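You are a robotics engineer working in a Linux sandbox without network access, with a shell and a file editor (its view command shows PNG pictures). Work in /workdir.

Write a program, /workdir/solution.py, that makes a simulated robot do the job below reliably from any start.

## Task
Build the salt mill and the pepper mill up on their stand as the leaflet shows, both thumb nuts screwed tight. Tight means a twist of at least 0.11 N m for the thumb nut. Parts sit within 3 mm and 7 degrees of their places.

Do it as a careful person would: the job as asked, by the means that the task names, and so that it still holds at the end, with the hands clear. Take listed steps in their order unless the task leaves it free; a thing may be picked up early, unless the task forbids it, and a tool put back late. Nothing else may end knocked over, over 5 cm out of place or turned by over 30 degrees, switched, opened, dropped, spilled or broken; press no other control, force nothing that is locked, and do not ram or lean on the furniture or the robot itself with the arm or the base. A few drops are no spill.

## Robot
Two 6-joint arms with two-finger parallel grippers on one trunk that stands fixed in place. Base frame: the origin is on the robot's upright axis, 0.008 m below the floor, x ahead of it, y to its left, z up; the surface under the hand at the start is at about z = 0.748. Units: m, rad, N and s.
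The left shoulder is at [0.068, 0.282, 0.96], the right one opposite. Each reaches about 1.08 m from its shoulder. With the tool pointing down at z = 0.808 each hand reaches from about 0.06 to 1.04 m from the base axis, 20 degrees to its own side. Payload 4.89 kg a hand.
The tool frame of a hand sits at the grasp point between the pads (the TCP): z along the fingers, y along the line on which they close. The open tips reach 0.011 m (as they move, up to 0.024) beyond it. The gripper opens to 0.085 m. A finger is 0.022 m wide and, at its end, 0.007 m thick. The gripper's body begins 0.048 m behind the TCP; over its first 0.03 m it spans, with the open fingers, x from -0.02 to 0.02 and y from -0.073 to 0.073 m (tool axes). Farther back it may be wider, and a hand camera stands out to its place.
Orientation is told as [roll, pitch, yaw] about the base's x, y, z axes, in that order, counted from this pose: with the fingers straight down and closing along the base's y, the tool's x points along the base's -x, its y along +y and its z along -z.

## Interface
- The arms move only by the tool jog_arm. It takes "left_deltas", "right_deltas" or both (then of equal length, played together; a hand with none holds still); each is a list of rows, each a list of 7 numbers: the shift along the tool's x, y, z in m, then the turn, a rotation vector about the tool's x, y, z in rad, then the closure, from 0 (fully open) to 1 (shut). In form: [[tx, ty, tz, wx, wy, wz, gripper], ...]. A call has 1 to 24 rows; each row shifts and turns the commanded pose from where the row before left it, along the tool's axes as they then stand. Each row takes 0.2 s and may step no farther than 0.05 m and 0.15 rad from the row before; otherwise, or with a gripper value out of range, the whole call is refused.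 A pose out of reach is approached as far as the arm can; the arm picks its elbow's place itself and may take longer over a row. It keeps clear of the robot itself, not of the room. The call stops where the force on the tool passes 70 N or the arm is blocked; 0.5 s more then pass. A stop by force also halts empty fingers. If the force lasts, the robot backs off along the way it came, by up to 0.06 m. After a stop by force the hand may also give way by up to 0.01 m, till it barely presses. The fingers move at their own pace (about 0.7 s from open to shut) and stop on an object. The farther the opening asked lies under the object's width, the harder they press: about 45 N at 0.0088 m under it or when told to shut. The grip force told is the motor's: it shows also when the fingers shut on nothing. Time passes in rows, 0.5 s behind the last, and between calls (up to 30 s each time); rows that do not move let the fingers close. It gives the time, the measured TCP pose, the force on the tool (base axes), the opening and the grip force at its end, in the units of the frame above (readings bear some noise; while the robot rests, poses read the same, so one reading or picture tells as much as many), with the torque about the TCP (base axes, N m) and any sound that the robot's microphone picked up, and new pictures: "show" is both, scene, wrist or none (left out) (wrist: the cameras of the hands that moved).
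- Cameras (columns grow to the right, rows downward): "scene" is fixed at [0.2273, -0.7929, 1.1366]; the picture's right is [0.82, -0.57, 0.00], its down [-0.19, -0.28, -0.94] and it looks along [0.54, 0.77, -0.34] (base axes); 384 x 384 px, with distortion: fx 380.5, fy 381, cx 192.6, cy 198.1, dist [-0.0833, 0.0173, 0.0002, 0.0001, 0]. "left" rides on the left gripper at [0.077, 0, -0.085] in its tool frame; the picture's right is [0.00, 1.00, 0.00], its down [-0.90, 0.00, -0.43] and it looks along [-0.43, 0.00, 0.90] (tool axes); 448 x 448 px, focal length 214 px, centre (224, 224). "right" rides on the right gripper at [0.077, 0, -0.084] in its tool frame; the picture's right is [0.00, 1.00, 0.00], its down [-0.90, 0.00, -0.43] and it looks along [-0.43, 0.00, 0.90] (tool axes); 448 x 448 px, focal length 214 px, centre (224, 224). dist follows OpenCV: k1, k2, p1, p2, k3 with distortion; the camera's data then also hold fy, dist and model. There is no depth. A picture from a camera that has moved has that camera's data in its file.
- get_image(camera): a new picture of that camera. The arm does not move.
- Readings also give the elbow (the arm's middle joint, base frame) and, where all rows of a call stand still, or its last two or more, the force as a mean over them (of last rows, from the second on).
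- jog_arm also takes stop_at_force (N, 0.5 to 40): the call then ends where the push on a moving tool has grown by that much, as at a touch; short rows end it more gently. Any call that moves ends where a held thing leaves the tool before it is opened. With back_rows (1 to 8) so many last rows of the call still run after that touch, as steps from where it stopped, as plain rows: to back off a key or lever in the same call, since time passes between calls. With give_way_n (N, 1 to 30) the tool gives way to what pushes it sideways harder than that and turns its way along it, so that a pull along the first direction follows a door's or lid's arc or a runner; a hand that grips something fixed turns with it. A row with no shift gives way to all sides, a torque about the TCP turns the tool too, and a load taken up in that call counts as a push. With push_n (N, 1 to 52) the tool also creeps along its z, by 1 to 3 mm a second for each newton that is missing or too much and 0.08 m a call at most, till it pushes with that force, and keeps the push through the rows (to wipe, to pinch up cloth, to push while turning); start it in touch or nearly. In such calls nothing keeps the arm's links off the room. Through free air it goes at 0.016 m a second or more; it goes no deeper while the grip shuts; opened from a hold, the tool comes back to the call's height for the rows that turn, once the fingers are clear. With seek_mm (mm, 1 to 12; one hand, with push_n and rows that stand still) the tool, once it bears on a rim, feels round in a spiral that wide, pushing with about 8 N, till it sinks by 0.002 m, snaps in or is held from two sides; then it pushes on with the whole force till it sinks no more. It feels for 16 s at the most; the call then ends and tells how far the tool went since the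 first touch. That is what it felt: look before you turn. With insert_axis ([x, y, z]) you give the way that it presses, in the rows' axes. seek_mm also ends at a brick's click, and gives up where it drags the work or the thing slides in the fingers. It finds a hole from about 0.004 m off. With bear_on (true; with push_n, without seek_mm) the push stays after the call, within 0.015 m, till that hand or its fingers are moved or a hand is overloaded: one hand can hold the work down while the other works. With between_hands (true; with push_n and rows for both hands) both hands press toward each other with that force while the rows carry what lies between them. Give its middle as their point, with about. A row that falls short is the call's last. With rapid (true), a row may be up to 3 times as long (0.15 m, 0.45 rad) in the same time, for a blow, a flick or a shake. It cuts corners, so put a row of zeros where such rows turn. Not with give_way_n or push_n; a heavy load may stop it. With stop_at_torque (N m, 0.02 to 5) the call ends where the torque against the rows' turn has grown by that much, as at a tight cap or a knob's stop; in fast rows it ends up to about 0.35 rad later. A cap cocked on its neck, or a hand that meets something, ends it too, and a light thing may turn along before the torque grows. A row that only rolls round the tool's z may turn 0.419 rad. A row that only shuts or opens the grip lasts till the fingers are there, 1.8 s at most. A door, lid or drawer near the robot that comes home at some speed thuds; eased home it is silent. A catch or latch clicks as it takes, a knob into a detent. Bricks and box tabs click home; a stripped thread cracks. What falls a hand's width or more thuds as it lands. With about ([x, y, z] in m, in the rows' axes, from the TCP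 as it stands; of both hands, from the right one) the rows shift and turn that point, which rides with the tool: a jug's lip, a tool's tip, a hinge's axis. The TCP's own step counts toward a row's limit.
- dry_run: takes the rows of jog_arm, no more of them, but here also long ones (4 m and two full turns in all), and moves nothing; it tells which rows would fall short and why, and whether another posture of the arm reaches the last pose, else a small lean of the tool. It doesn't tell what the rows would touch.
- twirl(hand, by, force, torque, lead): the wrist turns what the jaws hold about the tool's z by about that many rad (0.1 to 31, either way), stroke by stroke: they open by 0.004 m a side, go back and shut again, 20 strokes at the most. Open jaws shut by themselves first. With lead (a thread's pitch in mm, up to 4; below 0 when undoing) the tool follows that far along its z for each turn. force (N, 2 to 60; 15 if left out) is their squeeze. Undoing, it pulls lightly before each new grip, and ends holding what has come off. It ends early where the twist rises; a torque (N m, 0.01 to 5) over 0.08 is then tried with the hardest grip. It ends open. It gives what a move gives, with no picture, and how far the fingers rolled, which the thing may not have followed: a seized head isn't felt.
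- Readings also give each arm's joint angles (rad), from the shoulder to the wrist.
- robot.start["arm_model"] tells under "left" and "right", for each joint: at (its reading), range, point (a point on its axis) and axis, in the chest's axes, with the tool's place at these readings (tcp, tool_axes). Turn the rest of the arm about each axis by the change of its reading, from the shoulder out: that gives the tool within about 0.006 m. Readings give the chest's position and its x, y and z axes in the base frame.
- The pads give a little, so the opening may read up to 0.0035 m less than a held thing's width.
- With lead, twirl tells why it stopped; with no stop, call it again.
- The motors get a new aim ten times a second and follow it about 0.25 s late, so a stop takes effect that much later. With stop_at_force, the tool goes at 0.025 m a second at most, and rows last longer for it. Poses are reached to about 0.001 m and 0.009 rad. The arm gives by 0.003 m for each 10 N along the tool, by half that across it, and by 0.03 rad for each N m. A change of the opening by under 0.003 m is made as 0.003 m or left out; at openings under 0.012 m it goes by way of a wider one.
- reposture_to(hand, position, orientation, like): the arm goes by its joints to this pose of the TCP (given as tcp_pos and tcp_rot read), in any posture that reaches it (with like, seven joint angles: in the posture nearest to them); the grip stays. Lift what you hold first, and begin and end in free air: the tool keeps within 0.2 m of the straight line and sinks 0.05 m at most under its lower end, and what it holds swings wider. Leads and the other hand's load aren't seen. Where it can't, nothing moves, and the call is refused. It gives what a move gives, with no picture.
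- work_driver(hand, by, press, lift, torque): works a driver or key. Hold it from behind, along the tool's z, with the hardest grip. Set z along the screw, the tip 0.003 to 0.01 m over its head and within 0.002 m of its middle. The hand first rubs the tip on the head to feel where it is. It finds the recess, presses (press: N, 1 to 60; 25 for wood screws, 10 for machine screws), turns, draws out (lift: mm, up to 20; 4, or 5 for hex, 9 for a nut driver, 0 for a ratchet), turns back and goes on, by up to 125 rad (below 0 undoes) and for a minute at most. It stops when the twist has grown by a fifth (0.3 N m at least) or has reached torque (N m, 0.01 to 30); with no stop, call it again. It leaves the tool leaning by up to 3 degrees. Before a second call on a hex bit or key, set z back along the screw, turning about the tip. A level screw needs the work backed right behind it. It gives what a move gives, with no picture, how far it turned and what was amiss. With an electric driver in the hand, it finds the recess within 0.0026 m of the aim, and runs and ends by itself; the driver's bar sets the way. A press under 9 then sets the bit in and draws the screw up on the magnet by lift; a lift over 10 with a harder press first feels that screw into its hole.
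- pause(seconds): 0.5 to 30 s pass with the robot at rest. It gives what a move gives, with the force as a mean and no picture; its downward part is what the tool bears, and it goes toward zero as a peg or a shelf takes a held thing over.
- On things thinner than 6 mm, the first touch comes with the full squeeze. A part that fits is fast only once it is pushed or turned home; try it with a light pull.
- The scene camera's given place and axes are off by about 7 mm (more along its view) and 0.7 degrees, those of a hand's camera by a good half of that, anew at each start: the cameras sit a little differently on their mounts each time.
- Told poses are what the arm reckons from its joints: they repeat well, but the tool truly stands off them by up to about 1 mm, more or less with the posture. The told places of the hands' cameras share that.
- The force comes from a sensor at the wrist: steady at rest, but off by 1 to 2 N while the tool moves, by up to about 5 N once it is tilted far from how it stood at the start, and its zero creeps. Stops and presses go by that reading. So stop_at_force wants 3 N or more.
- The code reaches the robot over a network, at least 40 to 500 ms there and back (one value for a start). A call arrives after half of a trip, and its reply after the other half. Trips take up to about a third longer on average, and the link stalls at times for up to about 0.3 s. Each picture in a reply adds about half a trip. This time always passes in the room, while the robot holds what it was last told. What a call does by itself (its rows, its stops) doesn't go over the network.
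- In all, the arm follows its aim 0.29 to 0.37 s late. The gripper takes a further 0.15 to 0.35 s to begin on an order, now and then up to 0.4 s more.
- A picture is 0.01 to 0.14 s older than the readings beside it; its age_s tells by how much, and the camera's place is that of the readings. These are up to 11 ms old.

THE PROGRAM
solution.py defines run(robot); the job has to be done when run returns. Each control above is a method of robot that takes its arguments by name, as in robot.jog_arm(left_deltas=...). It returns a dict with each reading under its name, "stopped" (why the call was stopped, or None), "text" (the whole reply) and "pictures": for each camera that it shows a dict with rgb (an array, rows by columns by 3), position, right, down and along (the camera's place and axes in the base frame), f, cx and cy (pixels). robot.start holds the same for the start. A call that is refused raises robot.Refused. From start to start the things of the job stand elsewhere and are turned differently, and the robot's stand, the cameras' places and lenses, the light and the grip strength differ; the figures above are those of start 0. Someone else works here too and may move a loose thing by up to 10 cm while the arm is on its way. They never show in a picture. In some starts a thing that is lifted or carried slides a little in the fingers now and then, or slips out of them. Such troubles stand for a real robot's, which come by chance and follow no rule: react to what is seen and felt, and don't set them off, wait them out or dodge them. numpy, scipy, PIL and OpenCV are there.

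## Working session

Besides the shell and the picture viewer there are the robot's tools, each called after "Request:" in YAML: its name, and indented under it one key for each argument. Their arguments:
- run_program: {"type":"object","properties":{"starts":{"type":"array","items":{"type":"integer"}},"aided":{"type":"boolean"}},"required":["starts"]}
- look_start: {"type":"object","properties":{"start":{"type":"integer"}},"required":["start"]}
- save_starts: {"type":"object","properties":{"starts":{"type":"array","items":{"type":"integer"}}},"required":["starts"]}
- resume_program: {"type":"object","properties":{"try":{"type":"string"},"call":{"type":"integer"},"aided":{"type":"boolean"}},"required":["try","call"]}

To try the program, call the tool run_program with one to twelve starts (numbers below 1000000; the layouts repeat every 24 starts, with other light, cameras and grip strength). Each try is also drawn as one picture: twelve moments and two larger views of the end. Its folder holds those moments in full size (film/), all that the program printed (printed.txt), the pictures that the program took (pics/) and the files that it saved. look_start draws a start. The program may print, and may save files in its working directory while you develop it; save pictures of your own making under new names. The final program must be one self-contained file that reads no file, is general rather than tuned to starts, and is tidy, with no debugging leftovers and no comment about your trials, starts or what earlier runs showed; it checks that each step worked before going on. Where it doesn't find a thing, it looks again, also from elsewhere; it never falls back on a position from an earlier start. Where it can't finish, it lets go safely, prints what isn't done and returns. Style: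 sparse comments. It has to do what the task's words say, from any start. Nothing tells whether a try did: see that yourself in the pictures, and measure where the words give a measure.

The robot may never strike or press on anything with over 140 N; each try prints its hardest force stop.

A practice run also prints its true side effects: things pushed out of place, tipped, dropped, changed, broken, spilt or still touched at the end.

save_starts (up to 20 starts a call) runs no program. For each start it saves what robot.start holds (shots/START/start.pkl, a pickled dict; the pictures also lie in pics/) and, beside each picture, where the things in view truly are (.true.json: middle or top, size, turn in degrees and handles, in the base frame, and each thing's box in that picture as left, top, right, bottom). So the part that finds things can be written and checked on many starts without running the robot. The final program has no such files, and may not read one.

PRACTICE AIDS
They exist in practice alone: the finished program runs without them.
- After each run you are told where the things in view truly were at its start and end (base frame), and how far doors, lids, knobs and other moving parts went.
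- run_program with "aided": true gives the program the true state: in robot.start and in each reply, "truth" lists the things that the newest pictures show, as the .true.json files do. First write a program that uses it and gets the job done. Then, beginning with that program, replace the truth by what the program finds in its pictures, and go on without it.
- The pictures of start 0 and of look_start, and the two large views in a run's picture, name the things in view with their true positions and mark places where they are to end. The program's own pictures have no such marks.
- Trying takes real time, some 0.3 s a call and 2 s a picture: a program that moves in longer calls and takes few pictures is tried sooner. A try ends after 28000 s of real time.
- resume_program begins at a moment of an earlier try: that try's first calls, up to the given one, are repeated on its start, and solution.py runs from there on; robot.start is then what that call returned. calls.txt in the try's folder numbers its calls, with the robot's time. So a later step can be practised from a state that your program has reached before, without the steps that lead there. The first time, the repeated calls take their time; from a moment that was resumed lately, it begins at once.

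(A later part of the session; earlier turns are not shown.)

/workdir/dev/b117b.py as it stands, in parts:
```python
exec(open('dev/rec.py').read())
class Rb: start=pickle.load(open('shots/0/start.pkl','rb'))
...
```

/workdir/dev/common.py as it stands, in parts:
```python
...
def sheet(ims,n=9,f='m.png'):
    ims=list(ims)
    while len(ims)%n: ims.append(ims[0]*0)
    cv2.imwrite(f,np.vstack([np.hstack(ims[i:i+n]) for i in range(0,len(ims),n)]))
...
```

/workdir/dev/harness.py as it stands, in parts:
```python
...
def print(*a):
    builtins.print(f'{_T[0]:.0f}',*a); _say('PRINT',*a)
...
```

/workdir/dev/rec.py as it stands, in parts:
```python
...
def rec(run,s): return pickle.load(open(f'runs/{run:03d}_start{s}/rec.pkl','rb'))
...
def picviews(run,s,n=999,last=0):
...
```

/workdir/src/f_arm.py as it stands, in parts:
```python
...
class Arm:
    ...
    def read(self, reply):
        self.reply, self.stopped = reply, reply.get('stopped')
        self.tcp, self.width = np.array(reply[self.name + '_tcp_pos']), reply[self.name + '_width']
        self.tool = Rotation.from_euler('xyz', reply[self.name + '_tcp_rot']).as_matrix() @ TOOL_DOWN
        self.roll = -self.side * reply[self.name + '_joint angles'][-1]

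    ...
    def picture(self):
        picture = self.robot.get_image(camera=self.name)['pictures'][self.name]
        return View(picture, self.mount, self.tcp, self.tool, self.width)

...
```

Request:
run_program:
  starts: [131,132,133,134,135,136,137,138,139,140,141,142]

```text
start 131: the program ran to its end; ended at 1391 s after 505 calls; force stops 0; side effects: none; picture: runs/028_start131/film.png
truly, at the start (base frame, m): slate mill stand middle [0.705, -0.056, 0.756], turned -108.0 degrees; white burr shaft middle [0.855, 0.155, 0.826], turned -102.0 degrees; white burr ring middle [0.66, -0.284, 0.765], turned -102.0 degrees; coil spring middle [0.797, 0.112, 0.766], turned 16.0 degrees; red bush middle [0.906, 0.106, 0.748], turned 84.0 degrees; pale mill body middle [0.985, 0.188, 0.766], turned 73.0 degrees; black shaft guide middle [0.682, 0.33, 0.757], turned -49.0 degrees; pale mill head middle [0.602, -0.227, 0.772], turned 91.0 degrees; grey burr shaft middle [0.746, -0.304, 0.826], turned -102.0 degrees; grey burr ring middle [0.813, 0.232, 0.765], turned -9.0 degrees; coil spring middle [0.844, -0.069, 0.753], turned -146.0 degrees; red bush middle [0.619, -0.446, 0.748], turned 102.0 degrees; dark mill body middle [0.467, -0.236, 0.766], turned -108.0 degrees; black shaft guide middle [0.717, -0.404, 0.762], turned 44.0 degrees; dark mill head middle [0.922, 0.304, 0.76], turned 72.0 degrees; thumb nut middle [0.599, 0.006, 0.751], turned -170.0 degrees
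truly, at the end (base frame, m): slate mill stand middle [0.705, -0.056, 0.756], turned -108.0 degrees; pale mill body middle [0.721, -0.006, 0.811], turned 16.0 degrees; pale mill head middle [0.721, -0.005, 0.874], turned 107.0 degrees; grey burr shaft middle [0.688, -0.106, 0.834], turned -113.0 degrees; dark mill body middle [0.687, -0.106, 0.811], turned -131.0 degrees; dark mill head middle [0.688, -0.106, 0.874], turned 60.0 degrees; thumb nut middle [0.721, -0.005, 0.902], turned 86.0 degrees; thumb nut middle [0.688, -0.106, 0.902], turned -58.0 degrees
pepper bush: the bush is not where it was seen
Both mills are built and their nuts are tight.

start 132: the program ran to its end; ended at 1191 s after 424 calls; force stops 0; side effects: none; picture: runs/028_start132/film.png
truly, at the start (base frame, m): slate mill stand middle [0.714, -0.064, 0.758], turned 164.0 degrees; white burr shaft middle [0.85, 0.154, 0.829], turned -94.0 degrees; white burr ring middle [0.698, -0.314, 0.766], turned -87.0 degrees; coil spring middle [0.843, -0.169, 0.755], turned 92.0 degrees; red bush middle [0.811, 0.372, 0.749], turned -35.0 degrees; pale mill body middle [0.831, 0.091, 0.802], turned -154.0 degrees; black shaft guide middle [0.68, 0.341, 0.751], turned -51.0 degrees; pale mill head middle [0.804, -0.467, 0.762], turned -137.0 degrees; grey burr shaft middle [0.786, -0.311, 0.829], turned -87.0 degrees; grey burr ring middle [0.805, 0.218, 0.766], turned 107.0 degrees; coil spring middle [0.725, -0.25, 0.767], turned 26.0 degrees; red bush middle [0.818, -0.237, 0.762], turned -40.0 degrees; dark mill body middle [0.756, -0.39, 0.802], turned -174.0 degrees; black shaft guide middle [0.664, -0.199, 0.759], turned 20.0 degrees; dark mill head middle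 [0.66, 0.125, 0.774], turned -26.0 degrees; thumb nut middle [0.917, 0.257, 0.753], turned 149.0 degrees
truly, at the end (base frame, m): slate mill stand middle [0.714, -0.064, 0.758], turned 164.0 degrees; pale mill body middle [0.766, -0.08, 0.813], turned -167.0 degrees; pale mill head middle [0.766, -0.079, 0.877], turned -106.0 degrees; grey burr shaft middle [0.662, -0.049, 0.836], turned -110.0 degrees; dark mill body middle [0.662, -0.048, 0.813], turned -140.0 degrees; dark mill head middle [0.663, -0.049, 0.877], turned -38.0 degrees; thumb nut middle [0.766, -0.079, 0.905], turned -15.0 degrees; thumb nut middle [0.662, -0.049, 0.905], turned -154.0 degrees
Both mills are built and their nuts are tight.

start 133: the program ran to its end; ended at 1220 s after 481 calls; force stops 0; side effects: none; picture: runs/028_start133/film.png
truly, at the start (base frame, m): slate mill stand middle [0.648, 0.226, 0.762], turned -85.0 degrees; white burr shaft middle [0.675, 0.526, 0.831], turned -76.0 degrees; white burr ring middle [0.72, 0.036, 0.771], turned -90.0 degrees; coil spring middle [0.757, 0.574, 0.76], turned -159.0 degrees; red bush middle [0.475, 0.175, 0.754], turned -101.0 degrees; pale mill body middle [0.615, 0.607, 0.805], turned 47.0 degrees; black shaft guide middle [0.443, 0.526, 0.756], turned 37.0 degrees; pale mill head middle [0.794, 0.14, 0.773], turned 53.0 degrees; grey burr shaft middle [0.786, 0.018, 0.831], turned -79.0 degrees; grey burr ring middle [0.592, 0.504, 0.771], turned -76.0 degrees; coil spring middle [0.558, -0.045, 0.76], turned -114.0 degrees; red bush middle [0.782, 0.37, 0.754], turned -37.0 degrees; dark mill body middle [0.874, -0.136, 0.773], turned -137.0 degrees; black shaft guide middle [0.753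, -0.065, 0.768], turned -36.0 degrees; dark mill head middle [0.513, 0.255, 0.766], turned -32.0 degrees; thumb nut middle [0.702, 0.425, 0.77], turned 88.0 degrees
truly, at the end (base frame, m): slate mill stand middle [0.648, 0.226, 0.762], turned -85.0 degrees; pale mill body middle [0.643, 0.278, 0.816], turned 17.0 degrees; pale mill head middle [0.644, 0.279, 0.879], turned 124.0 degrees; dark mill body middle [0.652, 0.173, 0.816], turned 92.0 degrees; dark mill head middle [0.652, 0.174, 0.879], turned -31.0 degrees; thumb nut middle [0.644, 0.279, 0.906], turned -162.0 degrees; thumb nut middle [0.653, 0.174, 0.906], turned -149.0 degrees; left mill board middle [0.594, 0.517, 0.759], turned -76.0 degrees
salt nut: the fingers closed to 0 mm, which is not the width of the nut
Both mills are built and their nuts are tight.

start 134: the program ran to its end; ended at 1208 s after 447 calls; force stops 0; side effects: none; picture: runs/028_start134/film.png
truly, at the start (base frame, m): slate mill stand middle [0.653, -0.004, 0.756], turned 73.0 degrees; white burr shaft middle [0.79, 0.232, 0.822], turned -96.0 degrees; white burr ring middle [0.656, -0.237, 0.765], turned 83.0 degrees; coil spring middle [0.618, 0.151, 0.766], turned -162.0 degrees; red bush middle [0.772, -0.024, 0.749], turned -8.0 degrees; pale mill body middle [0.895, 0.299, 0.786], turned 101.0 degrees; black shaft guide middle [0.709, 0.392, 0.751], turned -172.0 degrees; pale mill head middle [0.641, -0.416, 0.767], turned 37.0 degrees; grey burr shaft middle [0.75, -0.276, 0.822], turned -90.0 degrees; grey burr ring middle [0.708, 0.238, 0.765], turned -96.0 degrees; coil spring middle [0.846, -0.361, 0.754], turned 74.0 degrees; red bush middle [0.79, -0.085, 0.749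], turned 26.0 degrees; dark mill body middle [0.729, -0.376, 0.797], turned -126.0 degrees; black shaft guide middle [0.547, -0.222, 0.757], turned -178.0 degrees; dark mill head middle [0.817, 0.077, 0.76], turned 7.0 degrees; thumb nut middle [0.835, 0.145, 0.752], turned -144.0 degrees
truly, at the end (base frame, m): slate mill stand middle [0.653, -0.004, 0.756], turned 73.0 degrees; pale mill body middle [0.638, -0.051, 0.808], turned 72.0 degrees; pale mill head middle [0.638, -0.052, 0.868], turned 83.0 degrees; grey burr ring middle [0.668, 0.044, 0.771], turned -106.0 degrees; dark mill body middle [0.667, 0.043, 0.808], turned -93.0 degrees; dark mill head middle [0.667, 0.043, 0.868], turned 9.0 degrees; thumb nut middle [0.638, -0.052, 0.893], turned 100.0 degrees; thumb nut middle [0.667, 0.044, 0.893], turned 33.0 degrees
Both mills are built and their nuts are tight.

start 135: the program ran to its end; ended at 1273 s after 450 calls; force stops 0; side effects: none; picture: runs/028_start135/film.png
truly, at the start (base frame, m): slate mill stand middle [0.673, 0.102, 0.743], turned -147.0 degrees; white burr shaft middle [0.704, 0.327, 0.808], turned -91.0 degrees; white burr ring middle [0.662, -0.128, 0.751], turned -86.0 degrees; coil spring middle [0.74, 0.404, 0.752], turned -20.0 degrees; red bush middle [0.554, 0.242, 0.747], turned -67.0 degrees; pale mill body middle [0.524, 0.428, 0.783], turned 106.0 degrees; black shaft guide middle [0.792, 0.369, 0.737], turned 163.0 degrees; pale mill head middle [0.652, -0.061, 0.758], turned 111.0 degrees; grey burr shaft middle [0.742, -0.124, 0.808], turned -86.0 degrees; grey burr ring middle [0.58, 0.318, 0.751], turned -95.0 degrees; coil spring middle [0.607, -0.159, 0.752], turned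 -54.0 degrees; red bush middle [0.651, -0.279, 0.735], turned 173.0 degrees; dark mill body middle [0.828, -0.256, 0.753], turned 61.0 degrees; black shaft guide middle [0.57, -0.053, 0.748], turned -131.0 degrees; dark mill head middle [0.619, 0.529, 0.747], turned 113.0 degrees; thumb nut middle [0.669, 0.2, 0.739], turned -142.0 degrees
truly, at the end (base frame, m): slate mill stand middle [0.673, 0.102, 0.743], turned -147.0 degrees; white burr ring middle [0.713, 0.129, 0.757], turned -72.0 degrees; pale mill body middle [0.714, 0.129, 0.793], turned 78.0 degrees; pale mill head middle [0.714, 0.129, 0.852], turned 129.0 degrees; grey burr ring middle [0.631, 0.074, 0.757], turned -20.0 degrees; dark mill body middle [0.632, 0.074, 0.793], turned 15.0 degrees; dark mill head middle [0.632, 0.074, 0.852], turned 69.0 degrees; thumb nut middle [0.714, 0.129, 0.877], turned -79.0 degrees; thumb nut middle [0.632, 0.075, 0.877], turned -23.0 degrees; left mill board middle [0.628, 0.339, 0.74], turned -91.0 degrees
Both mills are built and their nuts are tight.

start 136: the program ran to its end; ended at 1500 s after 607 calls; force stops 0; side effects: none; picture: runs/028_start136/film.png
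truly, at the start (base frame, m): slate mill stand middle [0.729, -0.006, 0.759], turned 74.0 degrees; white burr shaft middle [0.85, 0.214, 0.822], turned -103.0 degrees; white burr ring middle [0.655, -0.225, 0.767], turned -12.0 degrees; coil spring middle [0.582, 0.013, 0.756], turned -1.0 degrees; red bush middle [0.712, 0.127, 0.751], turned -94.0 degrees; pale mill body middle [0.834, 0.019, 0.768], turned -167.0 degrees; black shaft guide middle [0.951, 0.271, 0.753], turned -23.0 degrees; pale mill head middle [0.638, -0.402, 0.762], turned -23.0 degrees; grey burr shaft middle [0.726, -0.287, 0.822], turned -114.0 degrees; grey burr ring middle [0.773, 0.229, 0.767], turned -103.0 degrees; coil spring middle [0.517, -0.262, 0.751], turned 69.0 degrees; red bush middle [0.798, -0.067, 0.751], turned 121.0 degrees; dark mill body middle [0.776, -0.399, 0.768], turned 65.0 degrees; black shaft guide middle [0.533, -0.217, 0.753], turned 6.0 degrees; dark mill head middle [0.65, 0.364, 0.762], turned -7.0 degrees; thumb nut middle [0.662, 0.276, 0.755], turned 23.0 degrees
truly, at the end (base frame, m): slate mill stand middle [0.729, -0.006, 0.759], turned 74.0 degrees; pale mill body middle [0.716, -0.052, 0.808], turned -104.0 degrees; pale mill head middle [0.716, -0.052, 0.866], turned 8.0 degrees; grey burr ring middle [0.742, 0.041, 0.773], turned -141.0 degrees; dark mill body middle [0.743, 0.04, 0.808], turned 68.0 degrees; dark mill head middle [0.742, 0.04, 0.866], turned -51.0 degrees; thumb nut middle [0.742, 0.04, 0.89], turned -52.0 degrees; thumb nut middle [0.716, -0.052, 0.89], turned 34.0 degrees
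salt spring: the spring is not where it was seen
pepper body: the body slipped out of the fingers
pepper body: the body slipped out of the fingers
Both mills are built and their nuts are tight.

start 137: the program ran to its end; ended at 1288 s after 452 calls; force stops 0; side effects: none; picture: runs/028_start137/film.png
truly, at the start (base frame, m): slate mill stand middle [0.674, -0.078, 0.763], turned 153.0 degrees; white burr shaft middle [0.727, 0.142, 0.829], turned -90.0 degrees; white burr ring middle [0.61, -0.332, 0.771], turned 121.0 degrees; coil spring middle [0.793, 0.113, 0.76], turned -64.0 degrees; red bush middle [0.54, 0.302, 0.755], turned -91.0 degrees; pale mill body middle [0.743, 0.322, 0.773], turned -4.0 degrees; black shaft guide middle [0.572, 0.228, 0.769], turned 82.0 degrees; pale mill head middle [0.58, -0.228, 0.778], turned -132.0 degrees; grey burr shaft middle [0.721, -0.331, 0.829], turned -92.0 degrees; grey burr ring middle [0.664, 0.107, 0.771], turned -60.0 degrees; coil spring middle [0.676, -0.474, 0.76], turned 37.0 degrees; red bush middle [0.766, -0.484, 0.755], turned -80.0 degrees; dark mill body middle [0.696, -0.26, 0.804], turned -77.0 degrees; black shaft guide middle [0.526, -0.378, 0.769], turned -172.0 degrees; dark mill head middle [0.509, 0.204, 0.767], turned -178.0 degrees; thumb nut middle [0.508, -0.075, 0.759], turned -83.0 degrees
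truly, at the end (base frame, m): slate mill stand middle [0.674, -0.078, 0.763], turned 153.0 degrees; white burr shaft middle [0.719, -0.101, 0.836], turned -124.0 degrees; pale mill body middle [0.72, -0.101, 0.815], turned -14.0 degrees; black shaft guide middle [0.719, -0.101, 0.859], turned 53.0 degrees; pale mill head middle [0.719, -0.101, 0.875], turned -118.0 degrees; dark mill body middle [0.63, -0.055, 0.815], turned -59.0 degrees; dark mill head middle [0.629, -0.055, 0.875], turned 153.0 degrees; thumb nut middle [0.719, -0.101, 0.901], turned -49.0 degrees; thumb nut middle [0.629, -0.055, 0.901], turned 116.0 degrees; right mill board middle [0.643, -0.338, 0.76], turned -92.0 degrees
pepper bush: the bush is not where it was seen
Both mills are built and their nuts are tight.

start 138: the program ran to its end; ended at 1556 s after 561 calls; force stops 0; side effects: none; picture: runs/028_start138/film.png
truly, at the start (base frame, m): slate mill stand middle [0.695, -0.071, 0.758], turned -166.0 degrees; white burr shaft middle [0.746, 0.219, 0.825], turned -81.0 degrees; white burr ring middle [0.726, -0.28, 0.766], turned -154.0 degrees; coil spring middle [0.79, 0.262, 0.75], turned -78.0 degrees; red bush middle [0.504, -0.072, 0.75], turned 180.0 degrees; pale mill body middle [0.829, 0.275, 0.787], turned 111.0 degrees; black shaft guide middle [0.716, 0.384, 0.752], turned 9.0 degrees; pale mill head middle [0.602, -0.374, 0.761], turned 129.0 degrees; grey burr shaft middle [0.816, -0.256, 0.825], turned -81.0 degrees; grey burr ring middle [0.664, 0.203, 0.766], turned -81.0 degrees; coil spring middle [0.778, 0.073, 0.755], turned 176.0 degrees; red bush middle [0.498, -0.287, 0.75], turned -35.0 degrees; dark mill body middle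 [0.932, -0.345, 0.769], turned -107.0 degrees; black shaft guide middle [0.67, -0.201, 0.763], turned -99.0 degrees; dark mill head middle [0.518, 0.309, 0.768], turned 56.0 degrees; thumb nut middle [0.608, 0.056, 0.753], turned -175.0 degrees
truly, at the end (base frame, m): slate mill stand middle [0.695, -0.071, 0.758], turned -166.0 degrees; white burr ring middle [0.745, -0.059, 0.773], turned -140.0 degrees; pale mill body middle [0.746, -0.059, 0.81], turned 94.0 degrees; pale mill head middle [0.745, -0.058, 0.871], turned 160.0 degrees; dark mill body middle [0.646, -0.082, 0.81], turned 75.0 degrees; dark mill head middle [0.645, -0.082, 0.871], turned 23.0 degrees; thumb nut middle [0.745, -0.058, 0.897], turned 101.0 degrees; thumb nut middle [0.646, -0.083, 0.897], turned -36.0 degrees
Both mills are built and their nuts are tight.

start 139: the program ran to its end; ended at 1495 s after 584 calls; force stops 0; side effects: none; picture: runs/028_start139/film.png
truly, at the start (base frame, m): slate mill stand middle [0.768, -0.06, 0.752], turned -95.0 degrees; white burr shaft middle [0.856, 0.185, 0.825], turned -99.0 degrees; white burr ring middle [0.709, -0.277, 0.761], turned 6.0 degrees; coil spring middle [0.672, 0.216, 0.762], turned 174.0 degrees; red bush middle [0.667, 0.104, 0.756], turned 74.0 degrees; pale mill body middle [0.869, 0.305, 0.797], turned -102.0 degrees; black shaft guide middle [0.802, 0.108, 0.758], turned -138.0 degrees; pale mill head middle [0.728, -0.469, 0.756], turned 109.0 degrees; grey burr shaft middle [0.834, -0.305, 0.825], turned -95.0 degrees; grey burr ring middle [0.77, 0.221, 0.761], turned 97.0 degrees; red bush middle [0.802, -0.458, 0.746], turned 174.0 degrees; dark mill body middle [0.803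, -0.248, 0.797], turned 85.0 degrees; black shaft guide middle [0.601, -0.355, 0.748], turned 68.0 degrees; dark mill head middle [0.651, 0.002, 0.756], turned -80.0 degrees; thumb nut middle [0.768, 0.279, 0.76], turned 67.0 degrees; thumb nut middle [0.88, -0.424, 0.747], turned 94.0 degrees
truly, at the end (base frame, m): slate mill stand middle [0.768, -0.06, 0.752], turned -95.0 degrees; pale mill body middle [0.773, -0.005, 0.809], turned -133.0 degrees; pale mill head middle [0.772, -0.005, 0.875], turned 137.0 degrees; dark mill body middle [0.763, -0.116, 0.809], turned 106.0 degrees; dark mill head middle [0.764, -0.116, 0.875], turned -109.0 degrees; thumb nut middle [0.764, -0.115, 0.903], turned -58.0 degrees; thumb nut middle [0.772, -0.005, 0.903], turned -5.0 degrees
pepper nut: the nut slipped out of the fingers
pepper nut: the nut slipped out of the fingers
Both mills are built and their nuts are tight.

start 140: the program ran to its end; ended at 1669 s after 733 calls; force stops 3, the hardest at 80 N; side effects: none; picture: runs/028_start140/film.png
truly, at the start (base frame, m): slate mill stand middle [0.636, -0.057, 0.761], turned -80.0 degrees; white burr shaft middle [0.699, 0.199, 0.833], turned -90.0 degrees; white burr ring middle [0.658, -0.286, 0.77], turned -92.0 degrees; coil spring middle [0.76, -0.079, 0.759], turned -109.0 degrees; red bush middle [0.507, -0.029, 0.753], turned 71.0 degrees; pale mill body middle [0.544, 0.185, 0.806], turned 70.0 degrees; black shaft guide middle [0.478, 0.311, 0.762], turned 142.0 degrees; pale mill head middle [0.484, -0.386, 0.766], turned -57.0 degrees; grey burr shaft middle [0.76, -0.293, 0.833], turned -86.0 degrees; grey burr ring middle [0.628, 0.229, 0.77], turned 97.0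 degrees; coil spring middle [0.712, -0.233, 0.771], turned -164.0 degrees; red bush middle [0.627, -0.227, 0.766], turned -25.0 degrees; dark mill body middle [0.593, -0.367, 0.806], turned 178.0 degrees; black shaft guide middle [0.479, -0.301, 0.755], turned 167.0 degrees; dark mill head middle [0.46, 0.235, 0.771], turned 143.0 degrees; thumb nut middle [0.774, 0.328, 0.757], turned -162.0 degrees
truly, at the end (base frame, m): slate mill stand middle [0.636, -0.057, 0.761], turned -80.0 degrees; pale mill body middle [0.627, -0.003, 0.817], turned 60.0 degrees; pale mill head middle [0.627, -0.003, 0.882], turned -9.0 degrees; dark mill body middle [0.646, -0.111, 0.817], turned -120.0 degrees; dark mill head middle [0.645, -0.111, 0.882], turned 128.0 degrees; thumb nut middle [0.645, -0.111, 0.91], turned -164.0 degrees; thumb nut middle [0.627, -0.003, 0.91], turned -50.0 degrees; left mill board middle [0.615, 0.209, 0.758], turned -90.0 degrees
salt shaft: the shaft did not go on
pepper ring: the ring slipped out of the fingers
pepper ring: stopped in row 2 (right hand): the force on the tool passed its limit at 79 N (the readings are from after the stop); the commanded pose is now the measured one
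pepper ring: stopped in row 2 (right hand): the force on the tool passed its limit at 80 N (the readings are from after the stop); the commanded pose is now the measured one
pepper ring: stopped in row 2 (right hand): the force on the tool passed its limit at 79 N (the readings are from after the stop); the commanded pose is now the measured one
salt nut: the nut slipped out of the fingers
pepper nut: the nut slipped out of the fingers
Both mills are built and their nuts are tight.

start 141: the program ran to its end; ended at 1268 s after 436 calls; force stops 0; side effects: none; picture: runs/028_start141/film.png
truly, at the start (base frame, m): slate mill stand middle [0.684, 0.076, 0.749], turned -88.0 degrees; white burr shaft middle [0.758, 0.336, 0.816], turned -89.0 degrees; white burr ring middle [0.69, -0.132, 0.757], turned 172.0 degrees; coil spring middle [0.806, 0.324, 0.746], turned 93.0 degrees; red bush middle [0.792, 0.472, 0.744], turned -1.0 degrees; pale mill body middle [0.864, 0.394, 0.759], turned 90.0 degrees; black shaft guide middle [0.534, 0.397, 0.743], turned 175.0 degrees; pale mill head middle [0.618, -0.206, 0.764], turned 159.0 degrees; grey burr shaft middle [0.76, -0.167, 0.816], turned -90.0 degrees; grey burr ring middle [0.666, 0.359, 0.757], turned 13.0 degrees; coil spring middle [0.774, 0.212, 0.746], turned 14.0 degrees; red bush middle [0.552, 0.129, 0.741], turned 29.0 degrees; dark mill body middle [0.793, 0.015, 0.779], turned 121.0 degrees; black shaft guide middle [0.52, 0.066, 0.743], turned 37.0 degrees; dark mill head middle [0.695, 0.242, 0.764], turned -178.0 degrees; thumb nut middle [0.837, 0.456, 0.745], turned 38.0 degrees
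truly, at the end (base frame, m): slate mill stand middle [0.684, 0.076, 0.749], turned -88.0 degrees; pale mill body middle [0.682, 0.127, 0.801], turned -105.0 degrees; pale mill head middle [0.681, 0.128, 0.862], turned -171.0 degrees; grey burr ring middle [0.687, 0.026, 0.764], turned 119.0 degrees; dark mill body middle [0.686, 0.026, 0.801], turned 121.0 degrees; dark mill head middle [0.686, 0.026, 0.862], turned -147.0 degrees; thumb nut middle [0.686, 0.025, 0.888], turned 74.0 degrees; thumb nut middle [0.682, 0.127, 0.888], turned 32.0 degrees
Both mills are built and their nuts are tight.

start 142: the program ran to its end; ended at 1167 s after 422 calls; force stops 0; side effects: none; picture: runs/028_start142/film.png
truly, at the start (base frame, m): slate mill stand middle [0.794, -0.051, 0.757], turned 147.0 degrees; white burr shaft middle [0.889, 0.144, 0.825], turned -105.0 degrees; white burr ring middle [0.71, -0.277, 0.765], turned -31.0 degrees; coil spring middle [0.756, 0.204, 0.766], turned 143.0 degrees; red bush middle [0.863, 0.345, 0.749], turned 71.0 degrees; pale mill body middle [0.984, 0.28, 0.787], turned 118.0 degrees; black shaft guide middle [0.739, 0.274, 0.763], turned -72.0 degrees; pale mill head middle [0.664, -0.45, 0.761], turned 105.0 degrees; grey burr shaft middle [0.768, -0.32, 0.825], turned -105.0 degrees; grey burr ring middle [0.824, 0.179, 0.765], turned 77.0 degrees; coil spring middle [0.713, -0.168, 0.754], turned -76.0 degrees; red bush middle [0.544, -0.016, 0.749], turned -112.0 degrees; dark mill body middle [0.814, -0.445, 0.787], turned 144.0 degrees; black shaft guide middle [0.557, -0.355, 0.763], turned 43.0 degrees; dark mill head middle [0.677, 0.295, 0.761], turned 172.0 degrees; thumb nut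 middle [0.905, 0.299, 0.753], turned -15.0 degrees
truly, at the end (base frame, m): slate mill stand middle [0.794, -0.051, 0.757], turned 147.0 degrees; pale mill body middle [0.837, -0.08, 0.81], turned 163.0 degrees; pale mill head middle [0.838, -0.08, 0.872], turned 135.0 degrees; dark mill body middle [0.751, -0.023, 0.81], turned 160.0 degrees; dark mill head middle [0.751, -0.023, 0.872], turned 160.0 degrees; thumb nut middle [0.751, -0.023, 0.898], turned -139.0 degrees; thumb nut middle [0.838, -0.079, 0.898], turned -28.0 degrees
Both mills are built and their nuts are tight.
```

```bash
cd /workdir; ls runs/028_start140; sed -n 135,290p runs/028_start140/calls.txt | awk '{printf "%s:%s:%s ", $1,$2,substr($4,1,1)} NF>4{printf "[%s] ", $0}'; echo; ls runs/028_start140/pics | grep png | awk -F_ '$1>135 && $1<300' | tr '\n' ' '
```

```text
calls.txt
film
film.png
pics
printed.txt
solution.py
135:227.8:j 136:230.7:j 137:232.2:j 138:233.5:j 139:235.4:j 140:235.5:g 141:239.6:j 142:239.7:g 143:242.2:j 144:242.3:g 145:244.1:j 146:244.2:g 147:249.9:j 148:251.6:j 149:251.7:g 150:255.0:j 151:255.2:g 152:258.7:j 153:258.8:g 154:262.4:j 155:262.4:g 156:267.2:j 157:267.3:g 158:270.5:j 159:272.0:j 160:275.5:j 161:277.4:j 162:277.5:g 163:279.8:j 164:282.1:j 165:283.6:j 166:285.1:j 167:286.4:j 168:286.5:g 169:289.2:j 170:289.3:g 171:292.8:j 172:292.9:g 173:297.5:j 174:297.6:g 175:300.9:j 176:302.4:j 177:305.9:j 178:308.0:j 179:308.1:g 180:310.3:j 181:311.4:j 182:313.6:j 183:315.1:j 184:316.6:j 185:317.9:j 186:318.0:g 187:321.2:j 188:321.3:g 189:324.8:j 190:324.9:g 191:326.5:j 192:327.6:j 193:327.7:g 194:330.3:j 195:332.0:j 196:333.5:j 197:336.7:j 198:336.8:g 199:339.0:j 200:340.1:j 201:341.2:j 202:342.4:j 203:344.5:j 204:350.8:j 205:352.9:j 206:354.2:j 207:356.3:j 208:356.4:g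 209:359.1:j 210:359.2:g 211:362.7:j 212:362.8:g 213:366.6:j 214:367.7:j 215:368.8:j 216:368.9:g 217:371.3:j 218:372.4:j 219:373.5:j 220:375.9:j 221:377.4:j 222:379.3:j 223:380.8:j 224:381.7:j 225:383.7:j 226:383.8:g 227:388.6:j 228:388.7:g 229:391.8:j 230:392.1:g 231:395.3:j 232:395.5:g 233:398.9:j 234:399.0:g 235:404.9:j 236:406.8:j 237:406.9:g 238:409.4:j 239:409.6:g 240:412.4:j 241:412.5:g 242:416.0:j 243:416.1:g 244:421.9:j 245:423.8:j 246:423.9:g 247:426.5:j 248:426.6:g 249:428.7:j 250:429.9:j 251:431.7:j 252:432.7:j 253:436.2:j 254:436.3:g 255:439.8:j 256:439.9:g 257:445.7:j 258:447.6:j 259:447.7:g 260:450.2:j 261:450.4:g 262:452.5:j 263:453.6:j 264:455.7:j 265:456.7:j 266:459.8:j 267:459.9:g 268:463.4:j 269:463.5:g 270:469.3:j 271:471.2:j 272:471.3:g 273:473.9:j 274:474.0:g 275:476.2:j 276:477.3:j 277:478.4:j 278:479.5:j 279:482.6:j 280:482.7:g 281:486.2:j 282:486.3:g 283:492.1:j 284:494.0:j 285:494.1:g 286:496.7:j 287:496.9:g 288:499.1:j 289:501.4:j 290:503.5:j 
163_right.png 166_right.png 168_right.png 170_right.png 173_right.png 176_right.png 178_right.png 180_right.png 182_right.png 188_right.png 195_right.png 197_right.png 199_right.png 201_right.png 207_right.png 215_right.png 217_right.png 219_right.png 222_right.png 228_right.png 239_right.png 241_right.png 243_right.png 247_right.png 258_right.png 260_right.png 262_right.png 264_right.png 267_right.png 270_right.png 272_right.png 274_right.png 276_right.png 280_right.png 282_right.png 288_right.png 290_right.png 294_right.png 296_right.png 
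```

```bash
cd /workdir && export OMP_NUM_THREADS=1 && cat > dev/p140.py <<'E'
exec(open('dev/rec.py').read())
V=picviews(28,140); G=[l.split() for l in open('runs/028_start140/calls.txt') if 'get_image' in l]; print(len(V),len(G))
ims=[]
for v,g in zip(V,G):
    if int(g[0]) in (241,243,246,248,254,259,261,274,287,285,267,272):
        print(g[0],g[1],v.tcp*1e3,v.tool[:,2],v.tool[:,1])
        im=cv2.resize(np.ascontiguousarray(v.rgb[130:370,104:344,::-1]),(300,300)); cv2.putText(im,g[0],(3,14),0,.5,(0,255,255)); ims.append(im)
sheet(ims,4)
E
python3 dev/p140.py
```

```text
183 183
241 412.5 [630.28 236.45 849.17] [ 0.1   0.38 -0.92] [-0.97  0.26 -0.  ]
243 416.1 [634.76 226.08 849.2 ] [ 0.38 -0.11 -0.92] [ 0.26  0.96 -0.01]
246 423.9 [605.04 230.33 846.43] [-0.2   0.01 -0.98] [-0.01 -1.   -0.01]
248 426.6 [648.36 210.5  865.6 ] [-0.4   0.4  -0.83] [-0.71 -0.71  0.  ]
254 436.3 [632.12 236.3  852.02] [ 0.12  0.42 -0.9 ] [-0.97  0.26 -0.01]
259 447.7 [605.33 229.68 846.28] [-0.2   0.   -0.98] [-0. -1. -0.]
261 450.4 [647.88 211.09 866.11] [-0.39  0.4  -0.83] [-0.71 -0.71 -0.  ]
267 459.9 [631.8  235.61 852.16] [ 0.12  0.43 -0.9 ] [-0.97  0.26 -0.01]
272 471.3 [604.75 229.08 845.88] [-0.19 -0.01 -0.98] [-0.   -1.    0.01]
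274 474.0 [648.13 210.83 866.  ] [-0.4   0.4  -0.83] [-0.71 -0.71 -0.  ]
285 494.1 [604.18 228.86 845.72] [-0.2  -0.   -0.98] [-0.01 -1.    0.  ]
287 496.9 [648.47 211.02 866.44] [-0.4   0.4  -0.83] [-0.7  -0.71  0.  ]
```

View /workdir/m.png

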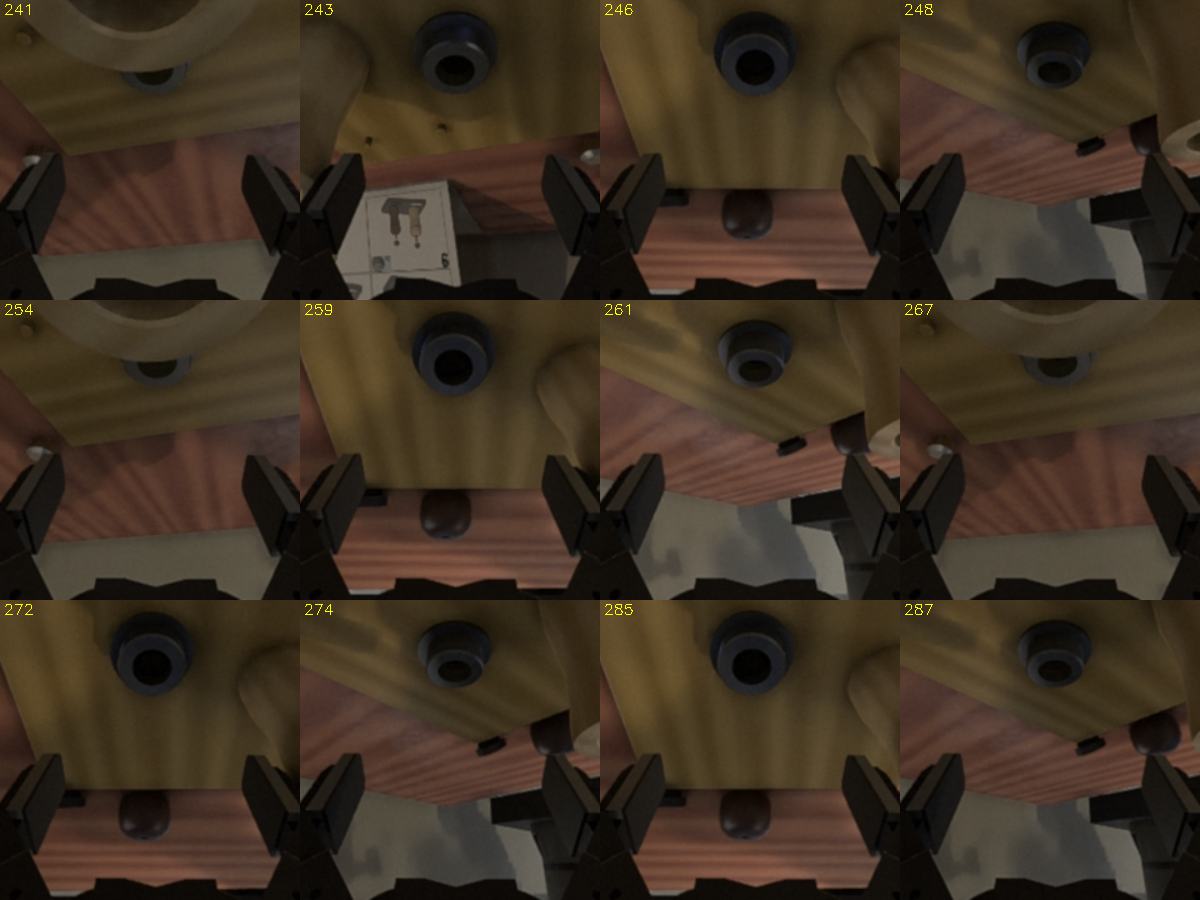

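```bash
cd /workdir && md5sum solution.py && ls src dev && cat runs/028_start140/printed.txt && sed -n 235,300p runs/028_start140/calls.txt
```

```text
a24d66d68ff1f12e5aa0f42cf63b6d60  solution.py
dev:
a_search.py
a_search2.py
b117.py
b117b.py
b97.py
base0.py
cal0.py
closeups.py
collect1.py
common.py
e1.py
ed.py
fit_fingers.py
fit_prof.py
force_slide.py
h100.py
h100b.py
harness.py
ln1.py
ln2.py
load.py
m1.py
m2.py
m3.py
mc.py
mech.py
mini.py
mk.sh
mkres.py
mock.py
mock2.py
nudge_mc.py
p140.py
q.py
rec.py
reg.py
resume.py
st1.py
st2.py
st22.py
st3.py
sv.py
t_cal.py
t_close.py
t_room.py
t_search.py
tq.py
v3.py
x1.py
x2.py
x3.py
x4.py
x5.py
x6.py
x7.py
x8.py

src:
a_geom.py
b_view.py
c_room.py
d_parts.py
e_world.py
f_arm.py
g_plan.py
h_job.py
salt shaft: the shaft did not go on
pepper ring: the ring slipped out of the fingers
pepper ring: stopped in row 2 (right hand): the force on the tool passed its limit at 79 N (the readings are from after the stop); the commanded pose is now the measured one
pepper ring: stopped in row 2 (right hand): the force on the tool passed its limit at 80 N (the readings are from after the stop); the commanded pose is now the measured one
pepper ring: stopped in row 2 (right hand): the force on the tool passed its limit at 79 N (the readings are from after the stop); the commanded pose is now the measured one
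salt nut: the nut slipped out of the fingers
pepper nut: the nut slipped out of the fingers
Both mills are built and their nuts are tight.
235 404.9 s jog_arm
236 406.8 s jog_arm
237 406.9 s get_image
238 409.4 s jog_arm
239 409.6 s get_image
240 412.4 s jog_arm
241 412.5 s get_image
242 416.0 s jog_arm
243 416.1 s get_image
244 421.9 s jog_arm
245 423.8 s jog_arm
246 423.9 s get_image
247 426.5 s jog_arm
248 426.6 s get_image
249 428.7 s jog_arm
250 429.9 s jog_arm
251 431.7 s jog_arm
252 432.7 s jog_arm
253 436.2 s jog_arm
254 436.3 s get_image
255 439.8 s jog_arm
256 439.9 s get_image
257 445.7 s jog_arm
258 447.6 s jog_arm
259 447.7 s get_image
260 450.2 s jog_arm
261 450.4 s get_image
262 452.5 s jog_arm
263 453.6 s jog_arm
264 455.7 s jog_arm
265 456.7 s jog_arm
266 459.8 s jog_arm
267 459.9 s get_image
268 463.4 s jog_arm
269 463.5 s get_image
270 469.3 s jog_arm
271 471.2 s jog_arm
272 471.3 s get_image
273 473.9 s jog_arm
274 474.0 s get_image
275 476.2 s jog_arm
276 477.3 s jog_arm
277 478.4 s jog_arm
278 479.5 s jog_arm
279 482.6 s jog_arm
280 482.7 s get_image
281 486.2 s jog_arm
282 486.3 s get_image
283 492.1 s jog_arm
284 494.0 s jog_arm
285 494.1 s get_image
286 496.7 s jog_arm
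287 496.9 s get_image
288 499.1 s jog_arm
289 501.4 s jog_arm
290 503.5 s jog_arm
291 505.0 s jog_arm
292 508.4 s jog_arm
293 508.5 s get_image
294 510.7 s jog_arm
295 513.0 s jog_arm
296 519.2 s jog_arm
297 521.2 s jog_arm
298 522.7 s jog_arm
299 524.8 s jog_arm
300 524.9 s get_image
```

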